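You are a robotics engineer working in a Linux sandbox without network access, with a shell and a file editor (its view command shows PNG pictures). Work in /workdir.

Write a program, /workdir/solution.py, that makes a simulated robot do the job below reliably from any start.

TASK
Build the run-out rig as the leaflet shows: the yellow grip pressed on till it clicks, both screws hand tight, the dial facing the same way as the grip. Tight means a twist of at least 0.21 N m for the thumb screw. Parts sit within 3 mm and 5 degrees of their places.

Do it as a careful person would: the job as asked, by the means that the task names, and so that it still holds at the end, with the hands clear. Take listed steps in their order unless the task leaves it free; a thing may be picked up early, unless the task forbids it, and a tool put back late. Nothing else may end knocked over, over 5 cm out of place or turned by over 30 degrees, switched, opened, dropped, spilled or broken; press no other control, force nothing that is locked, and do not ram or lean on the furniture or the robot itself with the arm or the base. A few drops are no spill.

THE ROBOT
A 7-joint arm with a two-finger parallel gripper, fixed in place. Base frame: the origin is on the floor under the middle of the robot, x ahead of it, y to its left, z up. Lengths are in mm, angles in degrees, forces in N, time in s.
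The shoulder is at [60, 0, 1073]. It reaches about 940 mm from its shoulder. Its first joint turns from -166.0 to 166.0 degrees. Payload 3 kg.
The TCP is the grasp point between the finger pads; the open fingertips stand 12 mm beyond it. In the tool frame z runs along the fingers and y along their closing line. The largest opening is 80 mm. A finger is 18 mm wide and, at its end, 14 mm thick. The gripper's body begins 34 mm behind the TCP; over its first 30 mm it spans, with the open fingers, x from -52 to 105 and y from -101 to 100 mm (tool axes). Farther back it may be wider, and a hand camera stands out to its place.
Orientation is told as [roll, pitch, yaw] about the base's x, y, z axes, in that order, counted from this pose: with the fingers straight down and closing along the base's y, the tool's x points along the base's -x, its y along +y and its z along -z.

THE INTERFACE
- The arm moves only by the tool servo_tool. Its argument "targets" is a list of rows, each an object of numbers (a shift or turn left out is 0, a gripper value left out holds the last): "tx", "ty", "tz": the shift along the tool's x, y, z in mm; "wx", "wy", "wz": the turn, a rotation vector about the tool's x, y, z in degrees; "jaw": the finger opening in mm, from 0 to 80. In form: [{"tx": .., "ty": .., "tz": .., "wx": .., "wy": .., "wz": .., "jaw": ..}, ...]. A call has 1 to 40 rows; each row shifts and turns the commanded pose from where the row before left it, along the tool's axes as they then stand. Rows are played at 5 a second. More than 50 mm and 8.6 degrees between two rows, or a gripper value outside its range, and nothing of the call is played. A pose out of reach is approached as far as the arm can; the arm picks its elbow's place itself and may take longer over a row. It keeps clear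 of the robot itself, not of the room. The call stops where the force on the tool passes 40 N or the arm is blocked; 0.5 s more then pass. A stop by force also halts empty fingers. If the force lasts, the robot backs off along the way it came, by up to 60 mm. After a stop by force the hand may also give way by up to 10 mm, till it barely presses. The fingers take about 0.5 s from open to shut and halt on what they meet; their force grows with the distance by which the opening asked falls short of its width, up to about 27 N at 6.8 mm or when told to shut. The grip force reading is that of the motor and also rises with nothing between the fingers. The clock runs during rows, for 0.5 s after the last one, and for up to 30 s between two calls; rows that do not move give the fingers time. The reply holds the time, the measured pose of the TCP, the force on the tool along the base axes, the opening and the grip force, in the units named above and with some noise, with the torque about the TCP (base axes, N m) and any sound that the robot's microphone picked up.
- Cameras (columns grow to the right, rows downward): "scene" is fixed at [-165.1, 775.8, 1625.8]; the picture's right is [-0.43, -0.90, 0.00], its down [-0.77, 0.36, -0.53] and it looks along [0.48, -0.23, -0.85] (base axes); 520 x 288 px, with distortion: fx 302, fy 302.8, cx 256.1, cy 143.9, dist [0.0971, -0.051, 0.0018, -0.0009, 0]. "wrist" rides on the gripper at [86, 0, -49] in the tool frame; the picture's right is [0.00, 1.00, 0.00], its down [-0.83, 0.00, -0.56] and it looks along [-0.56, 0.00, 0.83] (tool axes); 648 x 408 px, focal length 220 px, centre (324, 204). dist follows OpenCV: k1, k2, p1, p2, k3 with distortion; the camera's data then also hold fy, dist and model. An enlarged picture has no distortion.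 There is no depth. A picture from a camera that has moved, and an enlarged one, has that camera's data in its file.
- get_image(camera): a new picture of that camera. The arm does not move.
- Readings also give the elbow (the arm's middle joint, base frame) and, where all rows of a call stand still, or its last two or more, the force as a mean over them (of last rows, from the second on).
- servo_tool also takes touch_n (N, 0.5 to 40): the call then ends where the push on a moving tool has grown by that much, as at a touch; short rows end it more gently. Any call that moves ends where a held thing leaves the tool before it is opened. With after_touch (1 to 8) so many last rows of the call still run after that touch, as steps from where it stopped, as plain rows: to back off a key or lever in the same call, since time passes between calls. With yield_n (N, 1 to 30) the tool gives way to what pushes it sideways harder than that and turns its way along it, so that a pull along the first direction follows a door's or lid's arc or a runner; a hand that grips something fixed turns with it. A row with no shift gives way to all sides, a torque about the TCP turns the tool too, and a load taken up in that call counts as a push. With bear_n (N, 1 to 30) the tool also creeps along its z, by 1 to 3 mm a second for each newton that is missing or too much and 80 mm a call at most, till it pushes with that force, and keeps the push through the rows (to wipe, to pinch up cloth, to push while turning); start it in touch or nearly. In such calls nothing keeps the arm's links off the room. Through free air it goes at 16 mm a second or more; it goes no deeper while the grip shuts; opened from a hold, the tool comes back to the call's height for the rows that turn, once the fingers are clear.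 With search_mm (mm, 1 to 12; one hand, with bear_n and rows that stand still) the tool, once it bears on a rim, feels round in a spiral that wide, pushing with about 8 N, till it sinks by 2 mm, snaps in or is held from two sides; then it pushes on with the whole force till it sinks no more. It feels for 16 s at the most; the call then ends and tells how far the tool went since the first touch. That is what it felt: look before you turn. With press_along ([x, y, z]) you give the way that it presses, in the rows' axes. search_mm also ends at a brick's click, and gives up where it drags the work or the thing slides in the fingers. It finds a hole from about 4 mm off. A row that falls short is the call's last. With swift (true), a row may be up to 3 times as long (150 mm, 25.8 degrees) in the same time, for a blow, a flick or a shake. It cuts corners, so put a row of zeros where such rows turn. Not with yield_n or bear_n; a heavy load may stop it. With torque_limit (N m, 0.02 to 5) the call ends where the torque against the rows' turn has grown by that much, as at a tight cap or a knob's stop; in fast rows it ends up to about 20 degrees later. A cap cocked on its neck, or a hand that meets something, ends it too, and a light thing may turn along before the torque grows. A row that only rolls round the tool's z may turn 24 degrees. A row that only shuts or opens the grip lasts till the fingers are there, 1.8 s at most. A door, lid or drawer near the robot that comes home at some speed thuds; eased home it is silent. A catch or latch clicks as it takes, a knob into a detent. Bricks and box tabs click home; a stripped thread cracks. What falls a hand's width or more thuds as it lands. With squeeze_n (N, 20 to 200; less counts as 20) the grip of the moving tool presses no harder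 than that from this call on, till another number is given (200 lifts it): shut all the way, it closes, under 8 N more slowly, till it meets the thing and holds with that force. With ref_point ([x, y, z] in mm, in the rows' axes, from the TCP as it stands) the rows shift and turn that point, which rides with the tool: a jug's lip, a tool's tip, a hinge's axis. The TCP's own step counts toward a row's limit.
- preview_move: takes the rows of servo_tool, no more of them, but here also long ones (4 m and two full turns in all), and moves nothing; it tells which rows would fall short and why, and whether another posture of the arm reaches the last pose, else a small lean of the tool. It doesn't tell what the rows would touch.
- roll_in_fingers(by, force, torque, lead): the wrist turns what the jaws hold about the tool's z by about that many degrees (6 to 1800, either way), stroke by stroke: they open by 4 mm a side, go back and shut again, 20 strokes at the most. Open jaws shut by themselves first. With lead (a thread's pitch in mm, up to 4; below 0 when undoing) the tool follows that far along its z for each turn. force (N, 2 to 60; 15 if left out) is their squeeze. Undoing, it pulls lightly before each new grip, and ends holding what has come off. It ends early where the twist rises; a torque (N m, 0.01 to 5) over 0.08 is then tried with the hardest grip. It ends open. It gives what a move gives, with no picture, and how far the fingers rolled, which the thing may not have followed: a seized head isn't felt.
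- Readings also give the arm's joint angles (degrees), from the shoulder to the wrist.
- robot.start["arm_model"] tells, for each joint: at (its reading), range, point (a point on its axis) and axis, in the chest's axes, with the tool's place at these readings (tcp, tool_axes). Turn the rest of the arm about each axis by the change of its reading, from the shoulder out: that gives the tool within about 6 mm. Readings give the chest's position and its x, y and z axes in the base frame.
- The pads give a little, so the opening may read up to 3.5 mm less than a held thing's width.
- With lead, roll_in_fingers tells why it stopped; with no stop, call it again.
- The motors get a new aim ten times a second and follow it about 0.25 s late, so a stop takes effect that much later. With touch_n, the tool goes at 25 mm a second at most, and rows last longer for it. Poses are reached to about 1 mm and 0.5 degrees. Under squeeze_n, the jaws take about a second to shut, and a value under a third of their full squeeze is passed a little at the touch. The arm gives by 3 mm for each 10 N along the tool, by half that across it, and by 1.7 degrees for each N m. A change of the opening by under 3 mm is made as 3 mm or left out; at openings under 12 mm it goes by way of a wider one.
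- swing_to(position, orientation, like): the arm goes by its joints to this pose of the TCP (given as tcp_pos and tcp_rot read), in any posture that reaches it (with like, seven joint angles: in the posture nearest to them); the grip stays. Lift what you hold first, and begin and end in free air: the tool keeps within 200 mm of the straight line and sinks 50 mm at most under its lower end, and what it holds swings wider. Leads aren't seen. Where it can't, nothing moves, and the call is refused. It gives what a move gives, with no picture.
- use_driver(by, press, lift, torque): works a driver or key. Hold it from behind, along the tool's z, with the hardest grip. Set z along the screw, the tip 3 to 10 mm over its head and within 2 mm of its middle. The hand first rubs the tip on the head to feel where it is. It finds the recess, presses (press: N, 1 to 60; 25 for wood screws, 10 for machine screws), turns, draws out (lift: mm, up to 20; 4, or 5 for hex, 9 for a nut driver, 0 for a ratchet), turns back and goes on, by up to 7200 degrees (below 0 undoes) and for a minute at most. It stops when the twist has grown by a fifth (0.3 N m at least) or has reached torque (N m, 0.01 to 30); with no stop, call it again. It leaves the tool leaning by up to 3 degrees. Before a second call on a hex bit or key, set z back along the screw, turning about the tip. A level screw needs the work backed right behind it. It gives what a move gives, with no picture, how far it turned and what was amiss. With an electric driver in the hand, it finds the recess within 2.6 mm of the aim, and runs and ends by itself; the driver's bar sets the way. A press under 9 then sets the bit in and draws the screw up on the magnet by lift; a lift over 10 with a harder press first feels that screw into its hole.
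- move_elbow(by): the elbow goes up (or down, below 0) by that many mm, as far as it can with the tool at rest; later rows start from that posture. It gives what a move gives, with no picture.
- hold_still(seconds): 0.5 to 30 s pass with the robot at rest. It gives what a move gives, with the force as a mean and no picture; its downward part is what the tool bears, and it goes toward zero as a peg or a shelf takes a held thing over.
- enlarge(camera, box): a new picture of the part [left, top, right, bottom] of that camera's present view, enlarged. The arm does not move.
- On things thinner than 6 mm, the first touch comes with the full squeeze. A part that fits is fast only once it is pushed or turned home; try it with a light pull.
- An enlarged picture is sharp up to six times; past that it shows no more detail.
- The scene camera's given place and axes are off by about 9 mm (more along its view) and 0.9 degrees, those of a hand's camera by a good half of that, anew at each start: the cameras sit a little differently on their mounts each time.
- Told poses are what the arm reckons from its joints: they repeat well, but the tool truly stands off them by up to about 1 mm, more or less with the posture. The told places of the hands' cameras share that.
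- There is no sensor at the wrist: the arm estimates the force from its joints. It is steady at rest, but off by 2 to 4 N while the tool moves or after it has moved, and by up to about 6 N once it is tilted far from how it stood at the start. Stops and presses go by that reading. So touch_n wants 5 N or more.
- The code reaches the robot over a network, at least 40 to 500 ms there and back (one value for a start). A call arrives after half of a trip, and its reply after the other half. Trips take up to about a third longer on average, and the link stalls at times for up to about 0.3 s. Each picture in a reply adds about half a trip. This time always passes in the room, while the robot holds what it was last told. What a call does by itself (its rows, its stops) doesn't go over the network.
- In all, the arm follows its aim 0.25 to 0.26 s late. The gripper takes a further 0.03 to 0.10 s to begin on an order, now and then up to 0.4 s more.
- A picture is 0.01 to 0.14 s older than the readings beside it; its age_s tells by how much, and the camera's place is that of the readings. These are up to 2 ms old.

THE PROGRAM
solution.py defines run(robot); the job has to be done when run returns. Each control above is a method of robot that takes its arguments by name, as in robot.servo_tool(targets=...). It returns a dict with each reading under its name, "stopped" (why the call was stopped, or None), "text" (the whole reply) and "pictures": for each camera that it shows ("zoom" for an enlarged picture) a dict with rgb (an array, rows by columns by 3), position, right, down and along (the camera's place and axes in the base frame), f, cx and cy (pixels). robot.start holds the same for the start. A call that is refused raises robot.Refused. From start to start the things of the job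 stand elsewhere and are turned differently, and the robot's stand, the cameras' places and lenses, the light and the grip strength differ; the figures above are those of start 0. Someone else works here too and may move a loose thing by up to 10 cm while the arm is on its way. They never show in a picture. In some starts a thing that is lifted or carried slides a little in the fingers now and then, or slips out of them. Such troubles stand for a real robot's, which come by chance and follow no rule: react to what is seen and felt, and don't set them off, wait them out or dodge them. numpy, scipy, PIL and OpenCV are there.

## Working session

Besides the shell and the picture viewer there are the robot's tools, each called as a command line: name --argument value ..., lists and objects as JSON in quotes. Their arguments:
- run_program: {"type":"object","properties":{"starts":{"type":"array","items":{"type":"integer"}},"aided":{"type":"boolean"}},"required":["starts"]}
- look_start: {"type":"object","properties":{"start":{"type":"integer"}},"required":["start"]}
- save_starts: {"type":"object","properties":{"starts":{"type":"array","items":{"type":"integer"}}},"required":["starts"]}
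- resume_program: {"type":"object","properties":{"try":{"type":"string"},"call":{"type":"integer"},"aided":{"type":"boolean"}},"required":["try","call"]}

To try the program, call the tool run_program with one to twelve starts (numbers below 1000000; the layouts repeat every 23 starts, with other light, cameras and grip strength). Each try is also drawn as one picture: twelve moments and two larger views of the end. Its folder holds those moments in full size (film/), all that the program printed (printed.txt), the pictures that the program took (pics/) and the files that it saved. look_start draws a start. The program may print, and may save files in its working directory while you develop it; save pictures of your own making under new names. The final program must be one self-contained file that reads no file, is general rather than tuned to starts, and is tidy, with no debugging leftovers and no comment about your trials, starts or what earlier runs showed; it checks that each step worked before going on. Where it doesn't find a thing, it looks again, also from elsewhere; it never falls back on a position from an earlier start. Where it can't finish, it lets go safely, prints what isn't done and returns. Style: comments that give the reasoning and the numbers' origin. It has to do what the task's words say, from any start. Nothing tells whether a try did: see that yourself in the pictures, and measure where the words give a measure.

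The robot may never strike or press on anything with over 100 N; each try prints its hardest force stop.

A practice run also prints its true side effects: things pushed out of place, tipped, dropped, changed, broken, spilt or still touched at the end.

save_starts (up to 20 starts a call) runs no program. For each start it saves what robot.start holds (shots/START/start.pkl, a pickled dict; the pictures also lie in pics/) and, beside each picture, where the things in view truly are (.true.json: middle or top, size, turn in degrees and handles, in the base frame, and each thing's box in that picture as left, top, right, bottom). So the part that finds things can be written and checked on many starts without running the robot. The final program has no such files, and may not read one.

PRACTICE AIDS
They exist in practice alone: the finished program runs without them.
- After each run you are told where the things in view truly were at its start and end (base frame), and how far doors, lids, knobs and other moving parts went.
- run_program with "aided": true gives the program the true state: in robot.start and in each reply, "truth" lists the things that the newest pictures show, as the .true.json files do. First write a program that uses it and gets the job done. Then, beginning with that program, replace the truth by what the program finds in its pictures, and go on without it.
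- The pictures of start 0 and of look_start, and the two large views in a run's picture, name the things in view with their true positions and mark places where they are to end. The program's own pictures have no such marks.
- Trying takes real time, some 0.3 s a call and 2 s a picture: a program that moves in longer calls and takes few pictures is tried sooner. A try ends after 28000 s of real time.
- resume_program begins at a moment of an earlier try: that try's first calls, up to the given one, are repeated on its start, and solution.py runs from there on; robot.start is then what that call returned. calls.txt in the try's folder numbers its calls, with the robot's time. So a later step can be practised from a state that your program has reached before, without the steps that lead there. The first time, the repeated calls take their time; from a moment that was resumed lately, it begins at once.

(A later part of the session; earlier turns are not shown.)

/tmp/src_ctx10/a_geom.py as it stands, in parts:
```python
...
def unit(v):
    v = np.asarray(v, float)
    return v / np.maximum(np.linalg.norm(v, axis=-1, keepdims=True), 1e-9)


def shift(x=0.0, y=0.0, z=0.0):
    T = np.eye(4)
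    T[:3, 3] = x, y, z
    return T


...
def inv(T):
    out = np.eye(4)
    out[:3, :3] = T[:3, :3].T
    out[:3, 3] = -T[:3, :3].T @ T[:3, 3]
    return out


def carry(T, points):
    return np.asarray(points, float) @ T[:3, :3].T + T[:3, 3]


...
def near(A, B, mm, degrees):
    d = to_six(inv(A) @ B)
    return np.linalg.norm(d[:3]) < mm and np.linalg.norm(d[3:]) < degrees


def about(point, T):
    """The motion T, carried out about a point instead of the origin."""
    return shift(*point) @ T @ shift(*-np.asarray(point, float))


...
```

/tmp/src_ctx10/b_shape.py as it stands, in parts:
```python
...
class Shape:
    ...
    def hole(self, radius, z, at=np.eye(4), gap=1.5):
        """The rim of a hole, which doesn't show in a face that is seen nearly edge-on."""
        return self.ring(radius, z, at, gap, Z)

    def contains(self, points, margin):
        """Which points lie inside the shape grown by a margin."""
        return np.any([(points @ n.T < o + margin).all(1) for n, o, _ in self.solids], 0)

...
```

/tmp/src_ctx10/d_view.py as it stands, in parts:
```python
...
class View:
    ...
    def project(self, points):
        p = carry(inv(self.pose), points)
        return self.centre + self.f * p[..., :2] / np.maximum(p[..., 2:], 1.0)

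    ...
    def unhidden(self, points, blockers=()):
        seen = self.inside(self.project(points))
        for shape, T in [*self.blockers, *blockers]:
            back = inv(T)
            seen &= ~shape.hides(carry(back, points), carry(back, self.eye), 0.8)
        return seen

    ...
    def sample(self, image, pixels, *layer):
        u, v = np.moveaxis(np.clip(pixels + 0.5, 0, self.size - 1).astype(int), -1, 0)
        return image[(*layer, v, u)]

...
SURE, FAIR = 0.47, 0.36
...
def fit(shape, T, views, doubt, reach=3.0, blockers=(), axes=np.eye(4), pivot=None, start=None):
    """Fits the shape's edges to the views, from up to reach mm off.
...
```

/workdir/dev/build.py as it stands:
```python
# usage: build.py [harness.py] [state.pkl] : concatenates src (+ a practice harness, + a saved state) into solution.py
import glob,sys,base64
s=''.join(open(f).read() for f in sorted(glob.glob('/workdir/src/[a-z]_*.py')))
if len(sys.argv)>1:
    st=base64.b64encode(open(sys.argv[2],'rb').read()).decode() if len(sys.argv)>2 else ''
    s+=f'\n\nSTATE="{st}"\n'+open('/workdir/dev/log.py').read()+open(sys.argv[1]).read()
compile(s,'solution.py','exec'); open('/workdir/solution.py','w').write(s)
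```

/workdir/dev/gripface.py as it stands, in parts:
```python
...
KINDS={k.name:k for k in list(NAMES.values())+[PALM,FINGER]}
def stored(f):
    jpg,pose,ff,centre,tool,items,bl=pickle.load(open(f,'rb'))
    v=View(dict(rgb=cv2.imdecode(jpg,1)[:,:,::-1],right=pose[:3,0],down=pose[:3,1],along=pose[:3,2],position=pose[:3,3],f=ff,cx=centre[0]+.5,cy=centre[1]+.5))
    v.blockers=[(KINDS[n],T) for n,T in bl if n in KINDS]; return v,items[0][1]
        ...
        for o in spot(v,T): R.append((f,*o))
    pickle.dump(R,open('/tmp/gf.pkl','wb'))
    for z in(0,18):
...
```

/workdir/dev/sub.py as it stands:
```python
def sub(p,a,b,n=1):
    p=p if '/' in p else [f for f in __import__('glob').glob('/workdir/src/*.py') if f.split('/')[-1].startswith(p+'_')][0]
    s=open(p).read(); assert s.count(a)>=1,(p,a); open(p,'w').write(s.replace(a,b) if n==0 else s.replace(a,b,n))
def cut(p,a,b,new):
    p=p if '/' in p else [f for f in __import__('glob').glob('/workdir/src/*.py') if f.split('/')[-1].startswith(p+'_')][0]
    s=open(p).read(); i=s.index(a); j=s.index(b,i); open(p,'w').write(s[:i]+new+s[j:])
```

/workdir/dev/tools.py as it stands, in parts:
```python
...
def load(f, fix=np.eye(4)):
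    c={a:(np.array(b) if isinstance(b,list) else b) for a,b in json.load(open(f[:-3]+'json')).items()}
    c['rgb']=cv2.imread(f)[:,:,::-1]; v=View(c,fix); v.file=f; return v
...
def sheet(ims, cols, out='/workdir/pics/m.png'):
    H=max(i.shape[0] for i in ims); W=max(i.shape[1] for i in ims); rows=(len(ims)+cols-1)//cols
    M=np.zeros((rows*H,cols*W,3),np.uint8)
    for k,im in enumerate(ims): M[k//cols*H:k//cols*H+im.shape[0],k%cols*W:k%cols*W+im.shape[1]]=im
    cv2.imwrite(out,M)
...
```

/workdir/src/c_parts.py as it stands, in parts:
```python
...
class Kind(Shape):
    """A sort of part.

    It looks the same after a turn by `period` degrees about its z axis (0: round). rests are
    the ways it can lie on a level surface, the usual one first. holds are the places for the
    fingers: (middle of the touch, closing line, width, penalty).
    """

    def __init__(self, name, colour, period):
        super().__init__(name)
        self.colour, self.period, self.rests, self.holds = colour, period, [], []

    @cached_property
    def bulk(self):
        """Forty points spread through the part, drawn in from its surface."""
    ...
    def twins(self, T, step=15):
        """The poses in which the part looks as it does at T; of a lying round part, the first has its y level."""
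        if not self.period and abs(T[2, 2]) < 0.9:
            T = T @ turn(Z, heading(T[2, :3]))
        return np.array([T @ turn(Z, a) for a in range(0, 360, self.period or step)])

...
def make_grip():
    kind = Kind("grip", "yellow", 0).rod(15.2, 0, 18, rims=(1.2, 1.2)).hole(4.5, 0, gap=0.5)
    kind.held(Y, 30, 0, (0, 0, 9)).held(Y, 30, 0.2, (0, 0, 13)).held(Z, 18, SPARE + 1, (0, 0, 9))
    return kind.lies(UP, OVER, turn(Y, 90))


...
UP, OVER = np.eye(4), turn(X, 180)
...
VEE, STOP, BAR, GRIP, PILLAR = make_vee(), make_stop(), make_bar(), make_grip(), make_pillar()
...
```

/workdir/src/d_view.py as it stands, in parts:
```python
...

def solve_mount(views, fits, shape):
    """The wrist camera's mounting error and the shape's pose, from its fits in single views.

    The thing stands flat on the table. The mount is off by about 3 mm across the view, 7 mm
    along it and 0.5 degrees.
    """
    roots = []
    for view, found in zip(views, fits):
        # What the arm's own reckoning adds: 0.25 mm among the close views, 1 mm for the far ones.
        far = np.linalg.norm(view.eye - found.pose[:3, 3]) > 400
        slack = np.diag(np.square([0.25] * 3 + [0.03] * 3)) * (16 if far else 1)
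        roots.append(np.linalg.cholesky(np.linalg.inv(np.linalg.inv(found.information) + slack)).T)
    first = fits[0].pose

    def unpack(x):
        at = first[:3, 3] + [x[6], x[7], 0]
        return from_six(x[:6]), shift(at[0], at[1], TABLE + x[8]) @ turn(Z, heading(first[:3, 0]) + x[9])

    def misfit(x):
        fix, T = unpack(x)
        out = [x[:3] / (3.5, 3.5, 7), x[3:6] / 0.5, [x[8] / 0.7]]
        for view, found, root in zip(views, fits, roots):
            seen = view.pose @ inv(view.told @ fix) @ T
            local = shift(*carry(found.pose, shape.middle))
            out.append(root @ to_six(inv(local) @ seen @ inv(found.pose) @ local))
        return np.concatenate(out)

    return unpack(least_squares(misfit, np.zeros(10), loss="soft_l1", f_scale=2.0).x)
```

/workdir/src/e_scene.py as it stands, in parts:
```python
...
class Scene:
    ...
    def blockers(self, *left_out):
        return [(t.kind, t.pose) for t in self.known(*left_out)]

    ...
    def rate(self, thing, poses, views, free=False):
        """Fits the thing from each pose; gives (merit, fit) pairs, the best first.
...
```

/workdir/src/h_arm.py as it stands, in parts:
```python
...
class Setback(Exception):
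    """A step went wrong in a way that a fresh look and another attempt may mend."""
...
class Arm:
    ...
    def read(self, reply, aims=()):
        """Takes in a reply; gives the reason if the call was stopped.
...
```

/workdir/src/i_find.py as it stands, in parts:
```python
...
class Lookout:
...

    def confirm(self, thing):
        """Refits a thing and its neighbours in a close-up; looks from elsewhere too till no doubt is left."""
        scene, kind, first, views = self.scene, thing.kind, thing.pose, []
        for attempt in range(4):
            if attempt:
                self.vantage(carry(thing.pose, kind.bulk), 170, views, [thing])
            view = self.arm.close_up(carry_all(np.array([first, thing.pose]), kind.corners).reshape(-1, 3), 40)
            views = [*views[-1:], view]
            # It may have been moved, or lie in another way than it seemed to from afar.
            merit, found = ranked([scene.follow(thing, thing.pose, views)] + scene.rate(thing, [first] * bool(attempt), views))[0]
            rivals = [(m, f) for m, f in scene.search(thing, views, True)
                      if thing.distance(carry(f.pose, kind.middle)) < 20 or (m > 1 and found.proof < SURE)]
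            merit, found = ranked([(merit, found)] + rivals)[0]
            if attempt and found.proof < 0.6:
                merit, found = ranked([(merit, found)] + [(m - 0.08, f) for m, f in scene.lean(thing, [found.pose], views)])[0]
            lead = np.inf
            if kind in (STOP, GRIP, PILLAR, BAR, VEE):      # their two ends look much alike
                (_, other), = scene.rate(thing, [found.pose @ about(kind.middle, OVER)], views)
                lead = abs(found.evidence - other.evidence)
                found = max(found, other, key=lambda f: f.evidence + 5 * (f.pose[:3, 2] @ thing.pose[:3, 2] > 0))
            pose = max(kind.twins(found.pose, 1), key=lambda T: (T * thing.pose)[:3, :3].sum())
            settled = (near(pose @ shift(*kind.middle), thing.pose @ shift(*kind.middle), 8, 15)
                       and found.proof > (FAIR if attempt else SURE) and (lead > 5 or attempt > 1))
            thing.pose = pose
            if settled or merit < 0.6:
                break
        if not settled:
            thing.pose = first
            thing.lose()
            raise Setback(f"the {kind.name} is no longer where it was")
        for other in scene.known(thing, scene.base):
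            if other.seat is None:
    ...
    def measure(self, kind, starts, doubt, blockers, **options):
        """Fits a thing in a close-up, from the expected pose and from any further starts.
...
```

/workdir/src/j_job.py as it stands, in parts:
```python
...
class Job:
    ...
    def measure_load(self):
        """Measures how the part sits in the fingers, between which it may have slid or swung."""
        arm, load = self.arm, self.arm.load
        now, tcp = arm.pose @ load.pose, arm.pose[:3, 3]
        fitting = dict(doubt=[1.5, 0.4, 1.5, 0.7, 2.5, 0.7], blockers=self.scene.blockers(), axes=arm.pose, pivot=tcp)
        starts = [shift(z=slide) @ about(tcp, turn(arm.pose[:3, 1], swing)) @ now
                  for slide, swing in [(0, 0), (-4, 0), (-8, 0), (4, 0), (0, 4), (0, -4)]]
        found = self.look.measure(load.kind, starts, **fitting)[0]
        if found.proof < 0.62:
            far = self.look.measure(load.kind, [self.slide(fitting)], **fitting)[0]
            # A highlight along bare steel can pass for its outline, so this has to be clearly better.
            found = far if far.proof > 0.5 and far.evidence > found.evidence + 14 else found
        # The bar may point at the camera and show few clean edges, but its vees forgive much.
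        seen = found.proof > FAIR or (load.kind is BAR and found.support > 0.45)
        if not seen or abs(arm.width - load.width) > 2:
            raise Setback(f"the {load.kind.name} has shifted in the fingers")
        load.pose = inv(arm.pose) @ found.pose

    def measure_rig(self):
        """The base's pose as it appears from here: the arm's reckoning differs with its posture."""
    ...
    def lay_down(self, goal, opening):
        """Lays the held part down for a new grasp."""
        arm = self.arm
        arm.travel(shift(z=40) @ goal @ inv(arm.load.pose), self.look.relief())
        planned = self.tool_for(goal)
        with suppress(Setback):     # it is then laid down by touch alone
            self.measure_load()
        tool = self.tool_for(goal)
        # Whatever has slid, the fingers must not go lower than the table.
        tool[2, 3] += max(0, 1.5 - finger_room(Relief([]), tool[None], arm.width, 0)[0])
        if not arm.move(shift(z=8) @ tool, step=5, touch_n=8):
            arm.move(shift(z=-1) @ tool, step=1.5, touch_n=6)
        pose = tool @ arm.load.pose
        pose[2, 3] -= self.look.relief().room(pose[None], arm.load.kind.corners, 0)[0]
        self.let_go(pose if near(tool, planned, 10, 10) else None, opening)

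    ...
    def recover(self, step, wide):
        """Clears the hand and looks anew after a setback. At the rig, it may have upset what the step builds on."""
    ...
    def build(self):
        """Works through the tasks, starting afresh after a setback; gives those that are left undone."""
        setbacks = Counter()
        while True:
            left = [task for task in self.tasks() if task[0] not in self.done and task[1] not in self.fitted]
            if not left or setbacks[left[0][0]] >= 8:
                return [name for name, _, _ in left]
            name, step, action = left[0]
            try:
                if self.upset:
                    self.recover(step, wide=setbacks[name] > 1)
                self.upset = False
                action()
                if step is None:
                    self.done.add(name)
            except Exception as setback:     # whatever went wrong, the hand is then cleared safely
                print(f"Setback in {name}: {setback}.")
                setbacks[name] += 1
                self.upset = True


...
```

View /tmp/m.png

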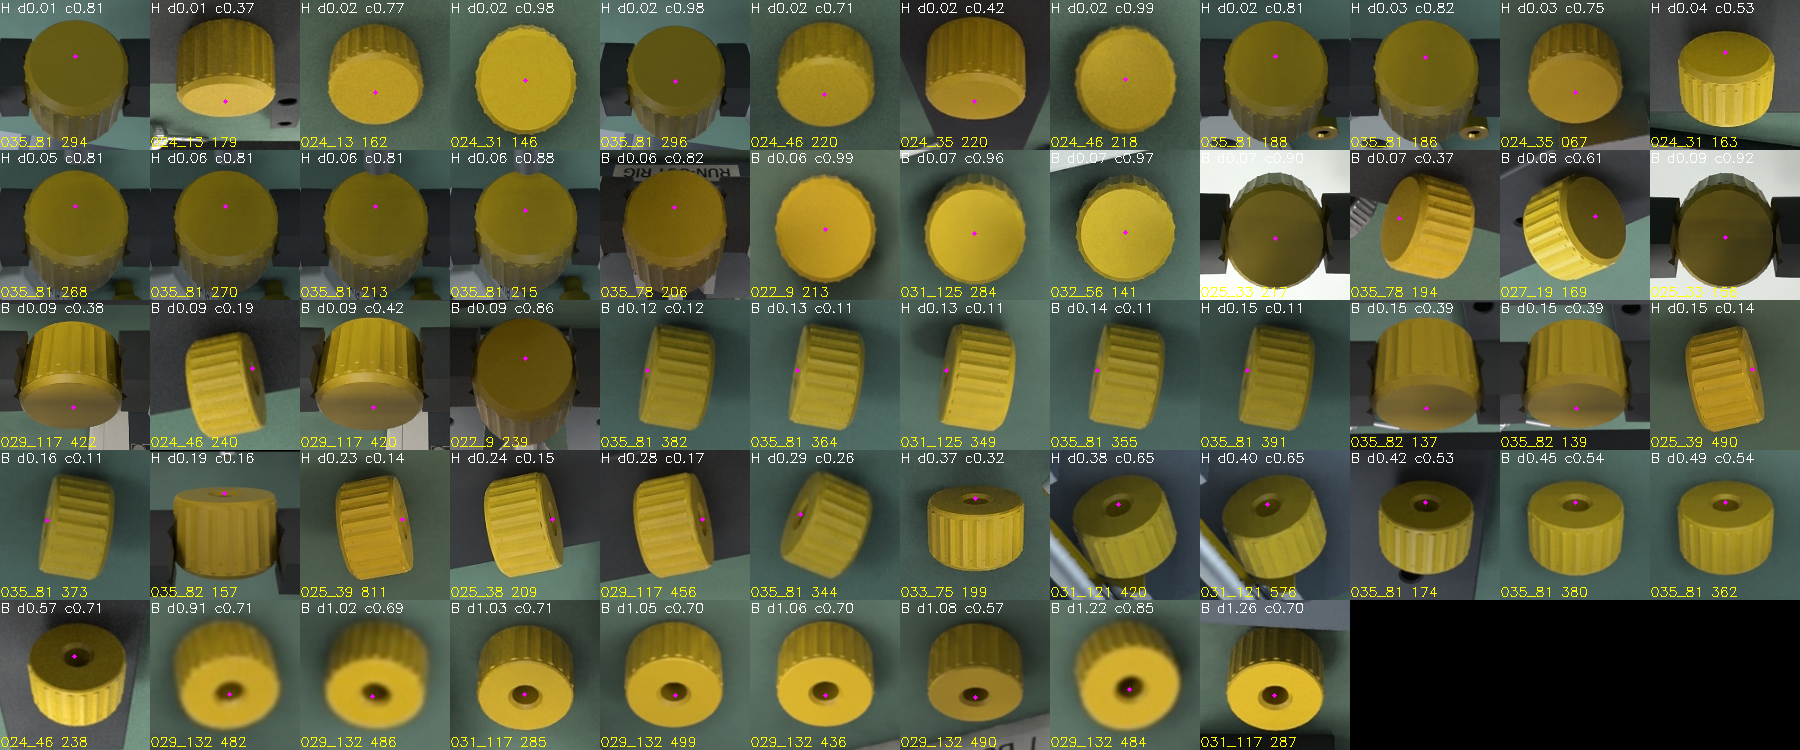

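```bash
cd /workdir; sed -n 1,183p src/c_parts.py | sed -n '43,130p'; grep -n -A14 "def hole\|def ring" src/b_shape.py; sed -n 1,30p src/b_shape.py
```

```text
    @cached_property
    def grasps(self):
        """Tool poses in the part's frame, with their widths and penalties."""
        out = []
        for point, line, width, penalty in self.holds:
            ahead = unit(np.cross(line, X if line is Y else Y))
            # Of a round part's two mirrored grasps one is the other, spun by half a turn.
            sides = (1,) if not self.period and line is not Z else (1, -1)
            for tilt, side in itertools.product(range(0, 360, 9), sides):
                z = carry(turn(line, tilt), ahead)
                tool = frame(np.cross(side * line, z), side * line, z, point)
                # Nearer the fingertips and their corners the hold is weaker, but they clear what the part rests on.
                for dx, dz, weak in ((0, 0, 0), (0, 3.5, 0.13), (0, 6, 0.4), (4, 3.5, 0.33), (-4, 3.5, 0.33),
                                     (6, 7, SPARE + 2), (-6, 7, SPARE + 2)):
                    out.append((tool @ shift(-dx, 0, -dz), width, penalty + weak))
        return tuple(np.array(a) for a in zip(*out))

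    def twins(self, T, step=15):
        """The poses in which the part looks as it does at T; of a lying round part, the first has its y level."""
        if not self.period and abs(T[2, 2]) < 0.9:
            T = T @ turn(Z, heading(T[2, :3]))
        return np.array([T @ turn(Z, a) for a in range(0, 360, self.period or step)])

    def lies(self, *turns):
        for T in turns:
            x, y, _ = carry(T, self.middle)
            self.rests.append(shift(-x, -y, -carry(T, self.corners)[:, 2].min()) @ T)
        return self

    def held(self, line, width, penalty, *points):
        self.holds += [(np.array(p, float), line, width, penalty) for p in points]
        return self


def make_base():
    kind = Kind("base", "slate", 360).box(150, 150, 2, PLATE, 1, gap=3).block((-70, 70), (-70, 70), (0, 2))
    for x in (-POST_X, POST_X):
        kind.ring(10.2, PLATE, shift(x, POST_Y)).ring(9.2, PLATE - 0.3, shift(x, POST_Y))
    for (x, y), side in itertools.product([(12, VEE_Y[0]), (12, VEE_Y[1]), (8, STOP_Y)], (1, -1)):
        kind.rod(3, PLATE, 29, shift(side * x, y), rims=(0, 1.3))
    return kind.lies(UP)


def make_holder(name, colour, height, holes):
    kind = Kind(name, colour, 360).box(200, 56, 0, height, 1, gap=2)
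    for x, radius in holes:
        kind.ring(radius, height, shift(x))
    return kind.held(Y, 56, 0, *((x, 0, height - 10) for x in (0, -35, 35))).lies(UP)


def make_leaflet():
    board = shift(y=-96.5, z=2) @ turn(X, 60)
    kind = Kind("leaflet", "white", 360).block((-210, 210), (0, 302), (-3, 0), board)
    corners = [(-210, 0, 0), (210, 0, 0), (210, 302, 0), (-210, 302, 0)]
    for a, b in zip(corners, corners[1:] + corners[:1]):
        kind.line(a, b, board, gap=5)
    kind.core = carry(board, (0, 20, 0))    # often only its foot is in view
    return kind.block((-210, 210), (-92, 96.5), (0, 2)).lies(UP)


def make_vee():
    kind = Kind("vee block", "steel", 180)
    kind.wire([(-20, 0), (20, 0), (20, 33), (15, 33), (0, 18), (-15, 33), (-20, 33)], -11, 11, FACING_FRONT)
    for half in (UP, turn(Z, 180)):
        kind.solid([(0, 0), (20, 0), (20, 33), (15, 33), (0, 18)], -11, 11, half @ FACING_FRONT)
        kind.hole(3.6, 0, half @ shift(12))
    kind.held(X, 40, 0, (0, 0, 19)).held(Y, 22, 0.3, (0, 0, 14)).held(X, 40, SPARE, (0, 5, 26), (0, 5, 7))
    kind.held(Z, 33, SPARE + 2, (16, 0, 16.5), (16, 4, 16.5), (16, -4, 16.5))
    return kind.lies(UP, turn(X, 90), turn(Y, 90), OVER)


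def make_stop():
    kind = Kind("end stop", "red", 180).box(30, 16, 0, 38, 1)
    for x in (-8, 8):       # only the holes tell which way up it is, so they are sampled closely
        kind.hole(3.6, 0, shift(x), gap=0.6)
    kind.held(X, 30, 0, (0, 0, 24)).held(Y, 16, 0.3, (0, 0, 24))
    kind.held(X, 30, SPARE, (0, 3, 31), (0, 3, 7)).held(Y, 16, SPARE, (8, 0, 31), (8, 0, 7))
    kind.held(Z, 38, SPARE + 1, (0, 0, 19), (8, 0, 19))
    return kind.lies(UP, turn(X, 90), turn(Y, 90), OVER)


def make_bar():
    kind = Kind("test bar", "steel", 0).rod(6, 0, 134, rims=(0.8, 0.5)).rod(4, 134, 148, rims=(None, 1.2))
    kind.held(Y, 12, 0, (0, 0, 64)).held(Y, 12, 0.3, (0, 0, 72), (0, 0, 54))
    kind.held(Y, 12, SPARE, (0, 0, 32), (0, 0, 105)).held(Y, 12, SPARE + 1, (0, 0, 10), (0, 0, 126))
    return kind.lies(turn(Y, 90))


29:    def ring(self, radius, z, at=np.eye(4), gap=1.5, face=(0, 0, 0)):
30-        a = np.linspace(0, 2 * np.pi, max(12, int(2 * np.pi * radius / gap)), endpoint=False)
31-        c, s = np.cos(a), np.sin(a)
32-        self._add(np.c_[radius * c, radius * s, z + 0 * a], np.c_[-s, c, 0 * a], at, face=face)
33-        return self
34-
35:    def hole(self, radius, z, at=np.eye(4), gap=1.5):
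36-        """The rim of a hole, which doesn't show in a face that is seen nearly edge-on."""
37-        return self.ring(radius, z, at, gap, Z)
38-
39-    def contains(self, points, margin):
40-        """Which points lie inside the shape grown by a margin."""
41-        return np.any([(points @ n.T < o + margin).all(1) for n, o, _ in self.solids], 0)
42-
43-    def solid(self, outline, z0, z1, at=np.eye(4)):
44-        """A convex prism over an anticlockwise outline."""
45-        p = np.array(outline, float)
46-        side = unit((np.roll(p, -1, 0) - p) @ [[0, -1], [1, 0]])
47-        normals = np.vstack([np.c_[side, 0 * side[:, 0]], -Z, Z]) @ at[:3, :3].T
48-        offsets = np.r_[(side * p).sum(1), -z0, z1] + normals @ at[:3, 3]
49-        corners = np.vstack([np.c_[p, np.full(len(p), z)] for z in (z0, z1)])


# ---------------------------------------------------------------- part models

class Shape:
    """A rigid thing: sharp edges and round outlines to fit, convex solids to hide and to hit."""

    def __init__(self, name):
        self.name = name
        self.points, self.tangents = np.zeros((0, 3)), np.zeros((0, 3))
        self.bulges = np.zeros((0, 3))      # from a rounded edge's core line out to its crest
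        self.faces = np.zeros((0, 3))       # for a hole's rim, the normal of the face that it is in
        self.rods = []      # (middle of one end, middle of the other, radius)
        self.solids = []    # (outward normals, offsets, corners)

    def _add(self, points, tangents, at, bulge=(0, 0, 0), face=(0, 0, 0)):
        self.points = np.vstack([self.points, carry(at, points)])
        self.tangents = np.vstack([self.tangents, tangents @ at[:3, :3].T])
        self.bulges = np.vstack([self.bulges, np.tile(at[:3, :3] @ bulge, (len(points), 1))])
        self.faces = np.vstack([self.faces, np.tile(at[:3, :3] @ face, (len(points), 1))])

    def line(self, a, b, at=np.eye(4), gap=1.5, bulge=(0, 0, 0)):
        a, b = np.array(a, float), np.array(b, float)
        n = max(2, int(np.linalg.norm(b - a) / gap))
        s = (np.arange(n)[:, None] + 1) / (n + 1)
        self._add(a + s * (b - a), np.tile(unit(b - a), (n, 1)), at, bulge)
        return self

    def ring(self, radius, z, at=np.eye(4), gap=1.5, face=(0, 0, 0)):
        a = np.linspace(0, 2 * np.pi, max(12, int(2 * np.pi * radius / gap)), endpoint=False)
```

```bash
cd /workdir; cat > /tmp/g3.py <<'E'
import sys; sys.argv=['x']; __name__='m'
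exec(open('/workdir/dev/gripface.py').read())
def depth(kind,T,view):
    rims=kind.points[kind.faces.any(1)]
    cosv=-unit(view.eye-T[:3,3])@T[:3,2]
    grid=np.mgrid[-14:14.1:.7,-14:14.1:.7,0:1].reshape(3,-1).T
    grid=grid[kind.contains(grid+5*Z,-2)]
    holes=[(0,0,0)] if kind is GRIP else [(-8,0,0),(8,0,0)]
    r=np.linalg.norm(grid[:,None]-holes,axis=2).min(1)
    P=carry(T,grid); seen=view.unhidden(P); b=view.sample(view.tones,view.project(P))[:,0]
    if cosv<.2 or seen.mean()<.8: return None
    return cosv,np.median(b[seen&(r>5)])-np.percentile(b[seen&(r<5)],12)
R=[]
for f in sorted(glob.glob('/workdir/runs/0[23]*/v*.pkl')):
    d=pickle.load(open(f,'rb'))
    if len(d)<7 or d[5][0][0] not in('end stop','grip'): continue
    kind=KINDS[d[5][0][0]]; v,T=stored(f); pf=fit(kind,T,[v],[.1]*6,.5).proof
    if pf<.36: continue
    for flip in(0,1):
        o=depth(kind,T@about(kind.middle,OVER) if flip else T,v)
        if o: R.append((f,kind.name,flip,*o,pf))
pickle.dump(R,open('/tmp/gf.pkl','wb'))
for name in('end stop','grip'):
    for flip in(0,1): print(name,flip,np.sort([r[4] for r in R if r[1]==name and r[2]==flip and r[3]>.28]).round(2)[[*range(12),*range(-16,0)]] if sum(r[1]==name and r[2]==flip for r in R)>20 else [(round(r[3],2),round(r[4],2)) for r in R if r[1]==name and r[2]==flip])
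sel=sorted([r for r in R if r[1]=='end stop' and (r[2]==0 or r[4]>.06)],key=lambda r:r[4]); ims=[]
for r in sel[-72:]:
    v,T=stored(r[0]); c=v.project(carry(T,(0,0,19))); h=32*v.f/np.linalg.norm(v.eye-T[:3,3])
    M=np.float32([[75/h,0,75-c[0]*75/h],[0,75/h,75-c[1]*75/h]]); im=cv2.warpAffine(v.rgb[:,:,::-1].copy(),M,(150,150))
    cv2.putText(im,f"{'H' if r[2]==0 else 'B'} d{r[4]:.2f} c{r[3]:.2f}",(0,12),0,.45,(255,255,255),1)
    cv2.putText(im,r[0].split('/')[-2][:3]+'_'+r[0].split('/')[-2][9:]+' '+r[0][-7:-4],(0,146),0,.45,(0,255,255),1); ims.append(im)
print(len(ims)); sheet(ims,12,'/tmp/m.png')
E
python3 /tmp/g3.py; grep -n "^OVER\|OVER =" src/*.py; grep -n -A3 "def middle" src/*.py
```

```text
end stop 0 [(np.float64(0.74), np.float32(0.04)), (np.float64(0.76), np.float32(0.03)), (np.float64(0.79), np.float32(0.02)), (np.float64(0.78), np.float32(0.05)), (np.float64(0.66), np.float32(0.54)), (np.float64(0.57), np.float32(0.51)), (np.float64(0.45), np.float32(0.55)), (np.float64(0.76), np.float32(0.94)), (np.float64(0.77), np.float32(0.9)), (np.float64(0.68), np.float32(1.64)), (np.float64(0.99), np.float32(0.77)), (np.float64(0.98), np.float32(0.7))]
end stop 1 [-0.03 -0.01 -0.   -0.    0.    0.    0.    0.    0.    0.    0.    0.    0.12  0.13  0.13  0.14  0.14  0.15  0.15  0.15  0.17  0.17  0.17  0.19  0.19  0.2   0.24  0.49]
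grip 0 [0.01 0.01 0.01 0.02 0.02 0.02 0.02 0.02 0.03 0.03 0.03 0.04 1.03 1.03 1.03 1.03 1.04 1.09 1.1  1.14 1.18 1.4  1.44 1.44 1.45 1.46 1.53 1.55]
grip 1 [-0.03 -0.02 -0.02 -0.02 -0.02 -0.02 -0.02 -0.01 -0.01 -0.01 -0.01 -0.01  0.09  0.09  0.14  0.14  0.42  0.48  0.5   0.6   0.93  1.04  1.04  1.05  1.06  1.08  1.28  1.28]
54
src/c_parts.py:176:UP, OVER = np.eye(4), turn(X, 180)
src/b_shape.py:93:    def middle(self):
src/b_shape.py-94-        return (self.corners.min(0) + self.corners.max(0)) / 2
src/b_shape.py-95-
src/b_shape.py-96-    @cached_property
--
src/e_scene.py:30:    def middle(self):
src/e_scene.py-31-        return carry(self.pose, self.kind.middle)
src/e_scene.py-32-
src/e_scene.py-33-    @property
```

View /tmp/m.png

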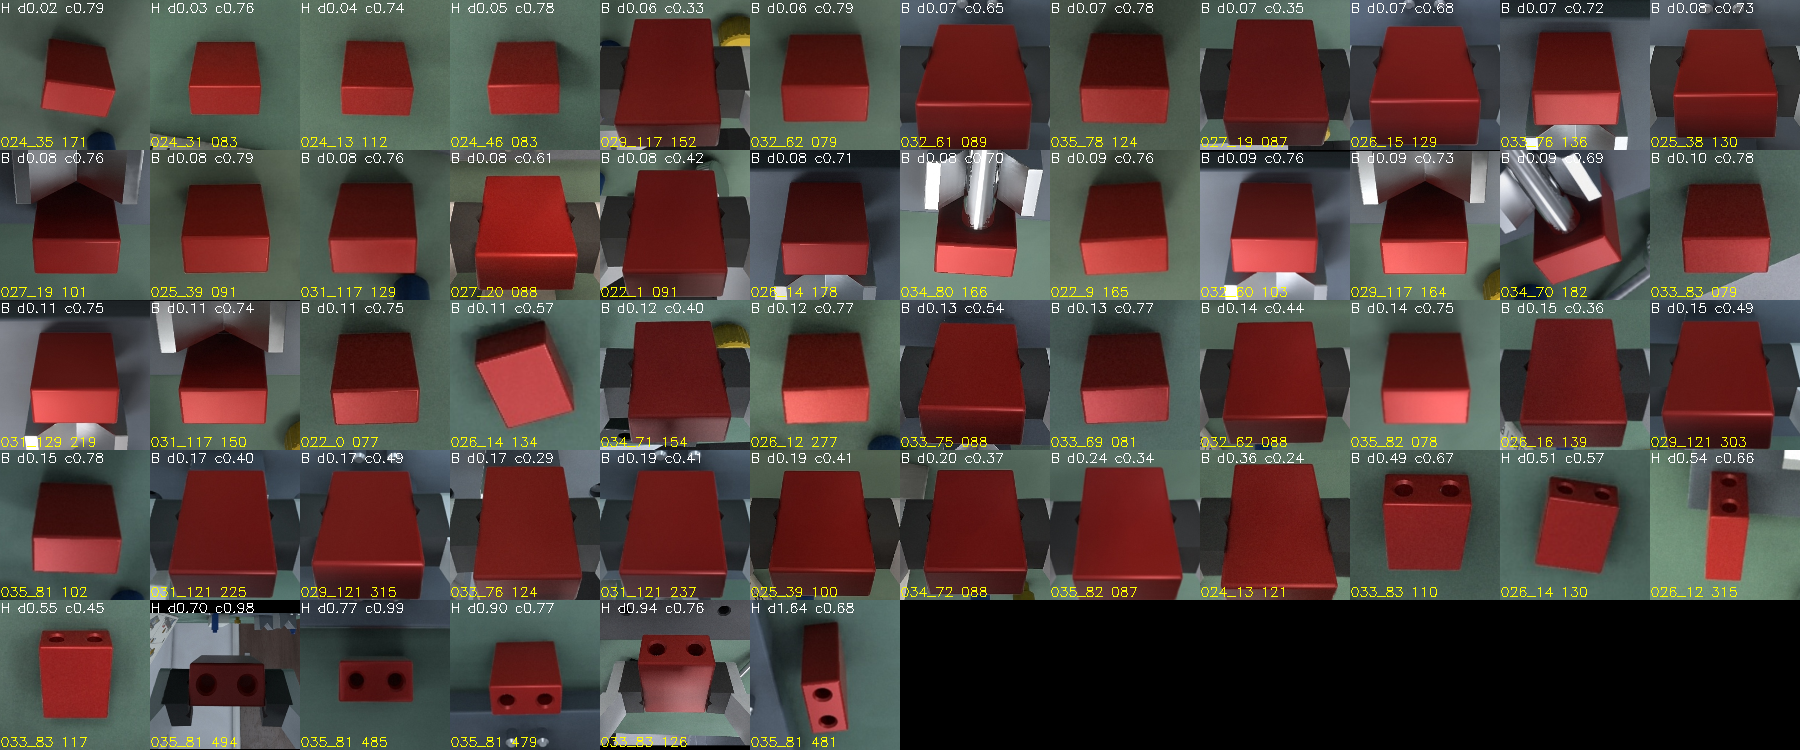

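```bash
cd /workdir; cp -r src /tmp/src_ctx11; cat > /tmp/e1.py <<'E'
exec(open('dev/sub.py').read())
sub('c','''    fingers: (middle of the touch, closing line, width, penalty).
    """''','''    fingers: (middle of the touch, closing line, width, penalty). sockets are the middles of the
    holes in its underside, if nothing else tells that from its top.
    """''')
sub('c','self.colour, self.period, self.rests, self.holds = colour, period, [], []','self.colour, self.period, self.rests, self.holds, self.sockets = colour, period, [], [], []')
sub('c','''    for x in (-8, 8):       # only the holes tell which way up it is, so they are sampled closely
        kind.hole(3.6, 0, shift(x), gap=0.6)
''','''    kind.sockets = [(-8, 0, 0), (8, 0, 0)]
    for socket in kind.sockets:
        kind.hole(3.6, 0, shift(*socket), gap=0.6)
''')
sub('c','''.hole(4.5, 0, gap=0.5)
''','''.hole(4.5, 0, gap=0.5)
    kind.sockets = [(0, 0, 0)]
''')
sub('c','''    def lies(self, *turns):''','''    def turned_over(self, T):
        return T @ about(self.middle, OVER)

    def lies(self, *turns):''')
sub('d','''def solve_mount(''','''def right_way_round(kind, T, views, blockers=()):
    """Whether a part's sockets are in the face in which T has them; None if no view shows either end."""
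    face = np.mgrid[-14:14.1:0.7, -14:14.1:0.7, 0:1].reshape(3, -1).T
    face = face[kind.contains(face + 5 * Z, -2)]
    inner = np.linalg.norm(face[:, None] - kind.sockets, axis=2).min(1) < 5
    for view, (supposed, end) in itertools.product(views[::-1], [(True, T), (False, kind.turned_over(T))]):
        seen = view.unhidden(carry(end, face), blockers)
        if unit(end[:3, 3] - view.eye) @ end[:3, 2] > 0.3 and seen.mean() > 0.8:
            tone, plane = view.sample(view.tones, view.project(carry(end, face)))[:, 0], face + Z
            shade = plane @ np.linalg.lstsq(plane[seen & ~inner], tone[seen & ~inner], rcond=None)[0] - tone
            # A socket is darker than the face round it by 0.35 or more; a blank face varies by 0.15.
            return supposed == bool(np.percentile(shade[seen & inner], 88) > 0.25)
    return None


def solve_mount(''')
sub('i','''            lead = np.inf
            if kind in (STOP, GRIP, PILLAR, BAR, VEE):      # their two ends look much alike
                (_, other), = scene.rate(thing, [found.pose @ about(kind.middle, OVER)], views)
                lead = abs(found.evidence - other.evidence)
                found = max(found, other, key=lambda f: f.evidence + 5 * (f.pose[:3, 2] @ thing.pose[:3, 2] > 0))
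            pose = max(kind.twins(found.pose, 1), key=lambda T: (T * thing.pose)[:3, :3].sum())
            settled = (near(pose @ shift(*kind.middle), thing.pose @ shift(*kind.middle), 8, 15)
                       and found.proof > (FAIR if attempt else SURE) and (lead > 5 or attempt > 1))
''','''            found, clear = self.choose_end(thing, found, views)
            pose = max(kind.twins(found.pose, 1), key=lambda T: (T * first)[:3, :3].sum())
            settled = (near(pose @ shift(*kind.middle), thing.pose @ shift(*kind.middle), 8, 15)
                       and found.proof > (FAIR if attempt else SURE) and (clear or attempt > 1))
''')
sub('i','''    def confirm(self, thing):''','''    def choose_end(self, thing, found, views):
        """Of a fit and the same turned end for end, the right one; also gives whether the choice is clear."""
        kind = thing.kind
        if kind not in (STOP, GRIP, PILLAR, BAR, VEE):      # the two ends of these look much alike
            return found, True
        (_, other), = self.scene.rate(thing, [kind.turned_over(found.pose)], views)
        former, reverse = sorted([found, other], key=lambda f: -f.pose[:3, 2] @ thing.pose[:3, 2])
        if kind.sockets:
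            right = right_way_round(kind, former.pose, views, self.scene.blockers(thing))
            return reverse if right is False else former, right is not None
        lead = former.evidence - reverse.evidence
        return reverse if lead < -5 else former, abs(lead) > 5

    def confirm(self, thing):''')
sub('j','''        """Measures how the part sits in the fingers, between which it may have slid or swung."""''','''        """Measures how the part sits in the fingers, between which it may have slid or swung; gives the view."""''')
sub('j','''        found = self.look.measure(load.kind, starts, **fitting)[0]
''','''        found, _, view = self.look.measure(load.kind, starts, **fitting)
''')
sub('j','''        load.pose = inv(arm.pose) @ found.pose
''','''        load.pose = inv(arm.pose) @ found.pose
        return view
''')
sub('j','''        self.measure_load()
        goal = self.measure_rig() @ seat
''','''        view = self.measure_load()
        if load.kind.sockets and right_way_round(load.kind, arm.pose @ load.pose, [view], self.scene.blockers()) is False:
            load.pose = load.kind.turned_over(load.pose)
            raise Setback(f"the {step.name} is held the wrong way round")
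        goal = self.measure_rig() @ seat
''')
sub('j','''                if self.upset:
                    self.recover(step, wide=setbacks[name] > 1)
                self.upset = False
                action()
''','''                if self.upset:
                    self.recover(step, wide=setbacks[name] > 1)
                    self.upset = False
                    continue        # an earlier step may be due again
                action()
''')
E
python3 /tmp/e1.py; cat > /tmp/g4.py <<'E'
import sys; sys.argv=['x']; __name__='m'
exec(open('/workdir/dev/gripface.py').read())
R=pickle.load(open('/tmp/gf.pkl','rb')); bad=[]; n=Counter()
for r in R:
    kind=KINDS[r[1]]; v,T=stored(r[0]); o=right_way_round(kind,T,[v]); n[r[1],o]+=1
    exp=(r[4]>.3)==(r[2]==0)
    if o is not None and o!=exp: print('differs',r)
    if o is False: bad.append(r[0][14:])
print(n); print(bad)
E
python3 /tmp/g4.py; grep -n "about(kind.middle, OVER)\|OVER" src/*.py
```

```text
Counter({('grip', True): 314, ('end stop', True): 209, ('grip', False): 32, ('end stop', None): 8, ('grip', None): 7, ('end stop', False): 5})
['024_start13/v112.pkl', '024_start13/v162.pkl', '024_start13/v179.pkl', '024_start31/v083.pkl', '024_start31/v146.pkl', '024_start31/v163.pkl', '024_start35/v067.pkl', '024_start35/v171.pkl', '024_start35/v220.pkl', '024_start46/v083.pkl', '024_start46/v218.pkl', '024_start46/v220.pkl', '024_start46/v238.pkl', '029_start132/v436.pkl', '029_start132/v482.pkl', '029_start132/v484.pkl', '029_start132/v486.pkl', '029_start132/v490.pkl', '029_start132/v499.pkl', '031_start117/v285.pkl', '031_start117/v287.pkl', '033_start83/v110.pkl', '035_start81/v174.pkl', '035_start81/v186.pkl', '035_start81/v188.pkl', '035_start81/v200.pkl', '035_start81/v202.pkl', '035_start81/v213.pkl', '035_start81/v215.pkl',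 '035_start81/v228.pkl', '035_start81/v242.pkl', '035_start81/v268.pkl', '035_start81/v270.pkl', '035_start81/v294.pkl', '035_start81/v296.pkl', '035_start81/v362.pkl', '035_start81/v380.pkl']
src/c_parts.py:68:        return T @ about(self.middle, OVER)
src/c_parts.py:115:    return kind.lies(UP, turn(X, 90), turn(Y, 90), OVER)
src/c_parts.py:126:    return kind.lies(UP, turn(X, 90), turn(Y, 90), OVER)
src/c_parts.py:140:    return kind.lies(UP, OVER, turn(Y, 90))
src/c_parts.py:146:    return kind.lies(UP, turn(Y, 90), OVER)
src/c_parts.py:161:    return kind.lies(turn(Y, 81.8), OVER)
src/c_parts.py:168:    return kind.lies(UP, OVER, turn(Y, 90))
src/c_parts.py:182:UP, OVER = np.eye(4), turn(X, 180)
```

```bash
cd /workdir; awk 'length>120{print FILENAME":"FNR": "length}' src/*.py | wc -l;  awk 'length>120{print FILENAME":"FNR":"length": "$0}' src/*.py; python3 dev/build.py; python3 - <<'E'
import ast,collections
src=open('/workdir/solution.py').read(); t=ast.parse(src)
defs=[n.name for n in ast.walk(t) if isinstance(n,(ast.FunctionDef,ast.ClassDef))]
for n in t.body:
    if isinstance(n,ast.Assign):
        for x in ast.walk(n.targets[0]):
            if isinstance(x,ast.Name): defs.append(x.id)
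    if isinstance(n,(ast.Import,ast.ImportFrom)): defs+=[a.asname or a.name for a in n.names]
use=collections.Counter([n.id for n in ast.walk(t) if isinstance(n,ast.Name) and isinstance(n.ctx,ast.Load)]+[n.attr for n in ast.walk(t) if isinstance(n,ast.Attribute) and isinstance(n.ctx,ast.Load)])
print([d for d in defs if not use[d] and not d.startswith('__')])
st={n.attr for n in ast.walk(t) if isinstance(n,ast.Attribute) and isinstance(n.ctx,ast.Store)}
print([a for a in st if not use[a]])
for f in ast.walk(t):
    if isinstance(f,ast.FunctionDef):
        S={n.id for n in ast.walk(f) if isinstance(n,ast.Name) and isinstance(n.ctx,ast.Store)}|{a.arg for a in f.args.args}
        L={n.id for n in ast.walk(f) if isinstance(n,ast.Name) and isinstance(n.ctx,ast.Load)}
        if S-L-{'_','self'}: print(f.name,S-L-{'_','self'})
E
```

```text
22
src/e_scene.py:110:124:         return [t for t in self.loose(thing) if relief.under(t.middle, 3) > TABLE + 1 and t.middle[2] > thing.middle[2] + 8]
src/e_scene.py:242:127:             return self.rate(thing, [found[0][1].pose @ turn(Z, a) for a in range(0, 360, 90 if kind is BASE else 180)], views)
src/e_scene.py:264:121:             found = [ranked(self.lowered(kind, T, views, relief, 3 * step, step) for T in family)[0] for family in tries]
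src/g_plan.py:158:122:             for thing in riders or [other] + [t for t in scene.loose() if t.kind in HOLDERS and other in scene.riders(t)]:
src/g_plan.py:186:125:         goals = [about(carry(block.home, block.kind.middle), shift(*carry(turn(Z, way), 45 * X)) @ turn(Z, yaw)) @ block.home
src/g_plan.py:234:123:                     best = min(best, (costs.min() + length / 30 + cost, (tools[costs.argmin()], move)), key=lambda b: b[0])
src/h_arm.py:158:126:         view = View(picture, self.mount_fix, [(PALM, self.pose), *((FINGER, T) for T in finger_poses(self.pose, self.width))])
src/i_find.py:36:123:         poses = np.array([shift(*middle) @ turn(Z, yaw) @ turn(Y, pitch) @ TOOL_DOWN @ CAMERA @ shift(z=-far) @ inv(CAMERA)
src/i_find.py:37:133:                           for yaw in range(0, 360, 15) for pitch in (-20, 0, 20) for far in distance * np.array([1, 1.3, 1.7, 2.3])])
src/i_find.py:42:133:         rays = eyes[:, None, None] + np.linspace(0, 0.8, 30)[:, None, None] * (points[::1 + len(points) // 12] - eyes[:, None, None])
src/i_find.py:44:125:         cost = (np.where(room > 20, 0.5 * strain, np.inf) + 6 * hidden + 2 * np.linalg.norm(eyes - middle, axis=1) / distance
src/i_find.py:171:126:                 base.pose = max((base.pose @ turn(Z, a) for a in range(0, 360, 90)), key=lambda T: T[:3, 0] @ self.rig[:3, 0])
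src/i_find.py:199:130:             merit, found = ranked([scene.follow(thing, thing.pose, views)] + scene.rate(thing, [first] * bool(attempt), views))[0]
src/i_find.py:204:127:                 merit, found = ranked([(merit, found)] + [(m - 0.08, f) for m, f in scene.lean(thing, [found.pose], views)])[0]
src/j_job.py:98:126:             found = self.look.measure(thing.kind, starts, [1, 1, 0.4, 0.1, 0.1, 0.5], self.scene.blockers(thing) + carried)[0]
src/j_job.py:247:122:             spacing = 0.7 if leaflet.room((self.base.pose @ shift(y=-45) @ step.seat)[None], GRIP.hull, 0)[0] > 0 else 0.3
src/j_job.py:296:122:         if load.kind.sockets and right_way_round(load.kind, arm.pose @ load.pose, [view], self.scene.blockers()) is False:
src/j_job.py:304:122:             if not near(tool, planned, 6, 4) and np.isinf(arm.linkage.cost(relief, tool[None], np.array([arm.width]))[0]):
src/j_job.py:373:122:                 if self.arm.load or step.kind is GRIP or np.hypot(*(carry(goal, step.kind.middle) - thing.last)[:2]) > 10:
src/j_job.py:437:123:         found = self.look.measure(SCREW, [rig @ screw.seat @ shift(z=-d) for d in (0, 3, 5)], [0.5, 0.5, 2, 0.5, 0.5, 0.5],
src/j_job.py:439:122:         self.grip(screw, shift(z=np.clip((found.pose - rig @ screw.seat)[2, 3], -5, 0)) @ rig @ screw.seat @ grasp, 28, 8)
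src/j_job.py:496:122:                 goal = shift(*self.planner.free_spot(arm.load.thing) - [*corners.mean(0)[:2], corners[:, 2].min()]) @ goal
['on_level']
[]
```

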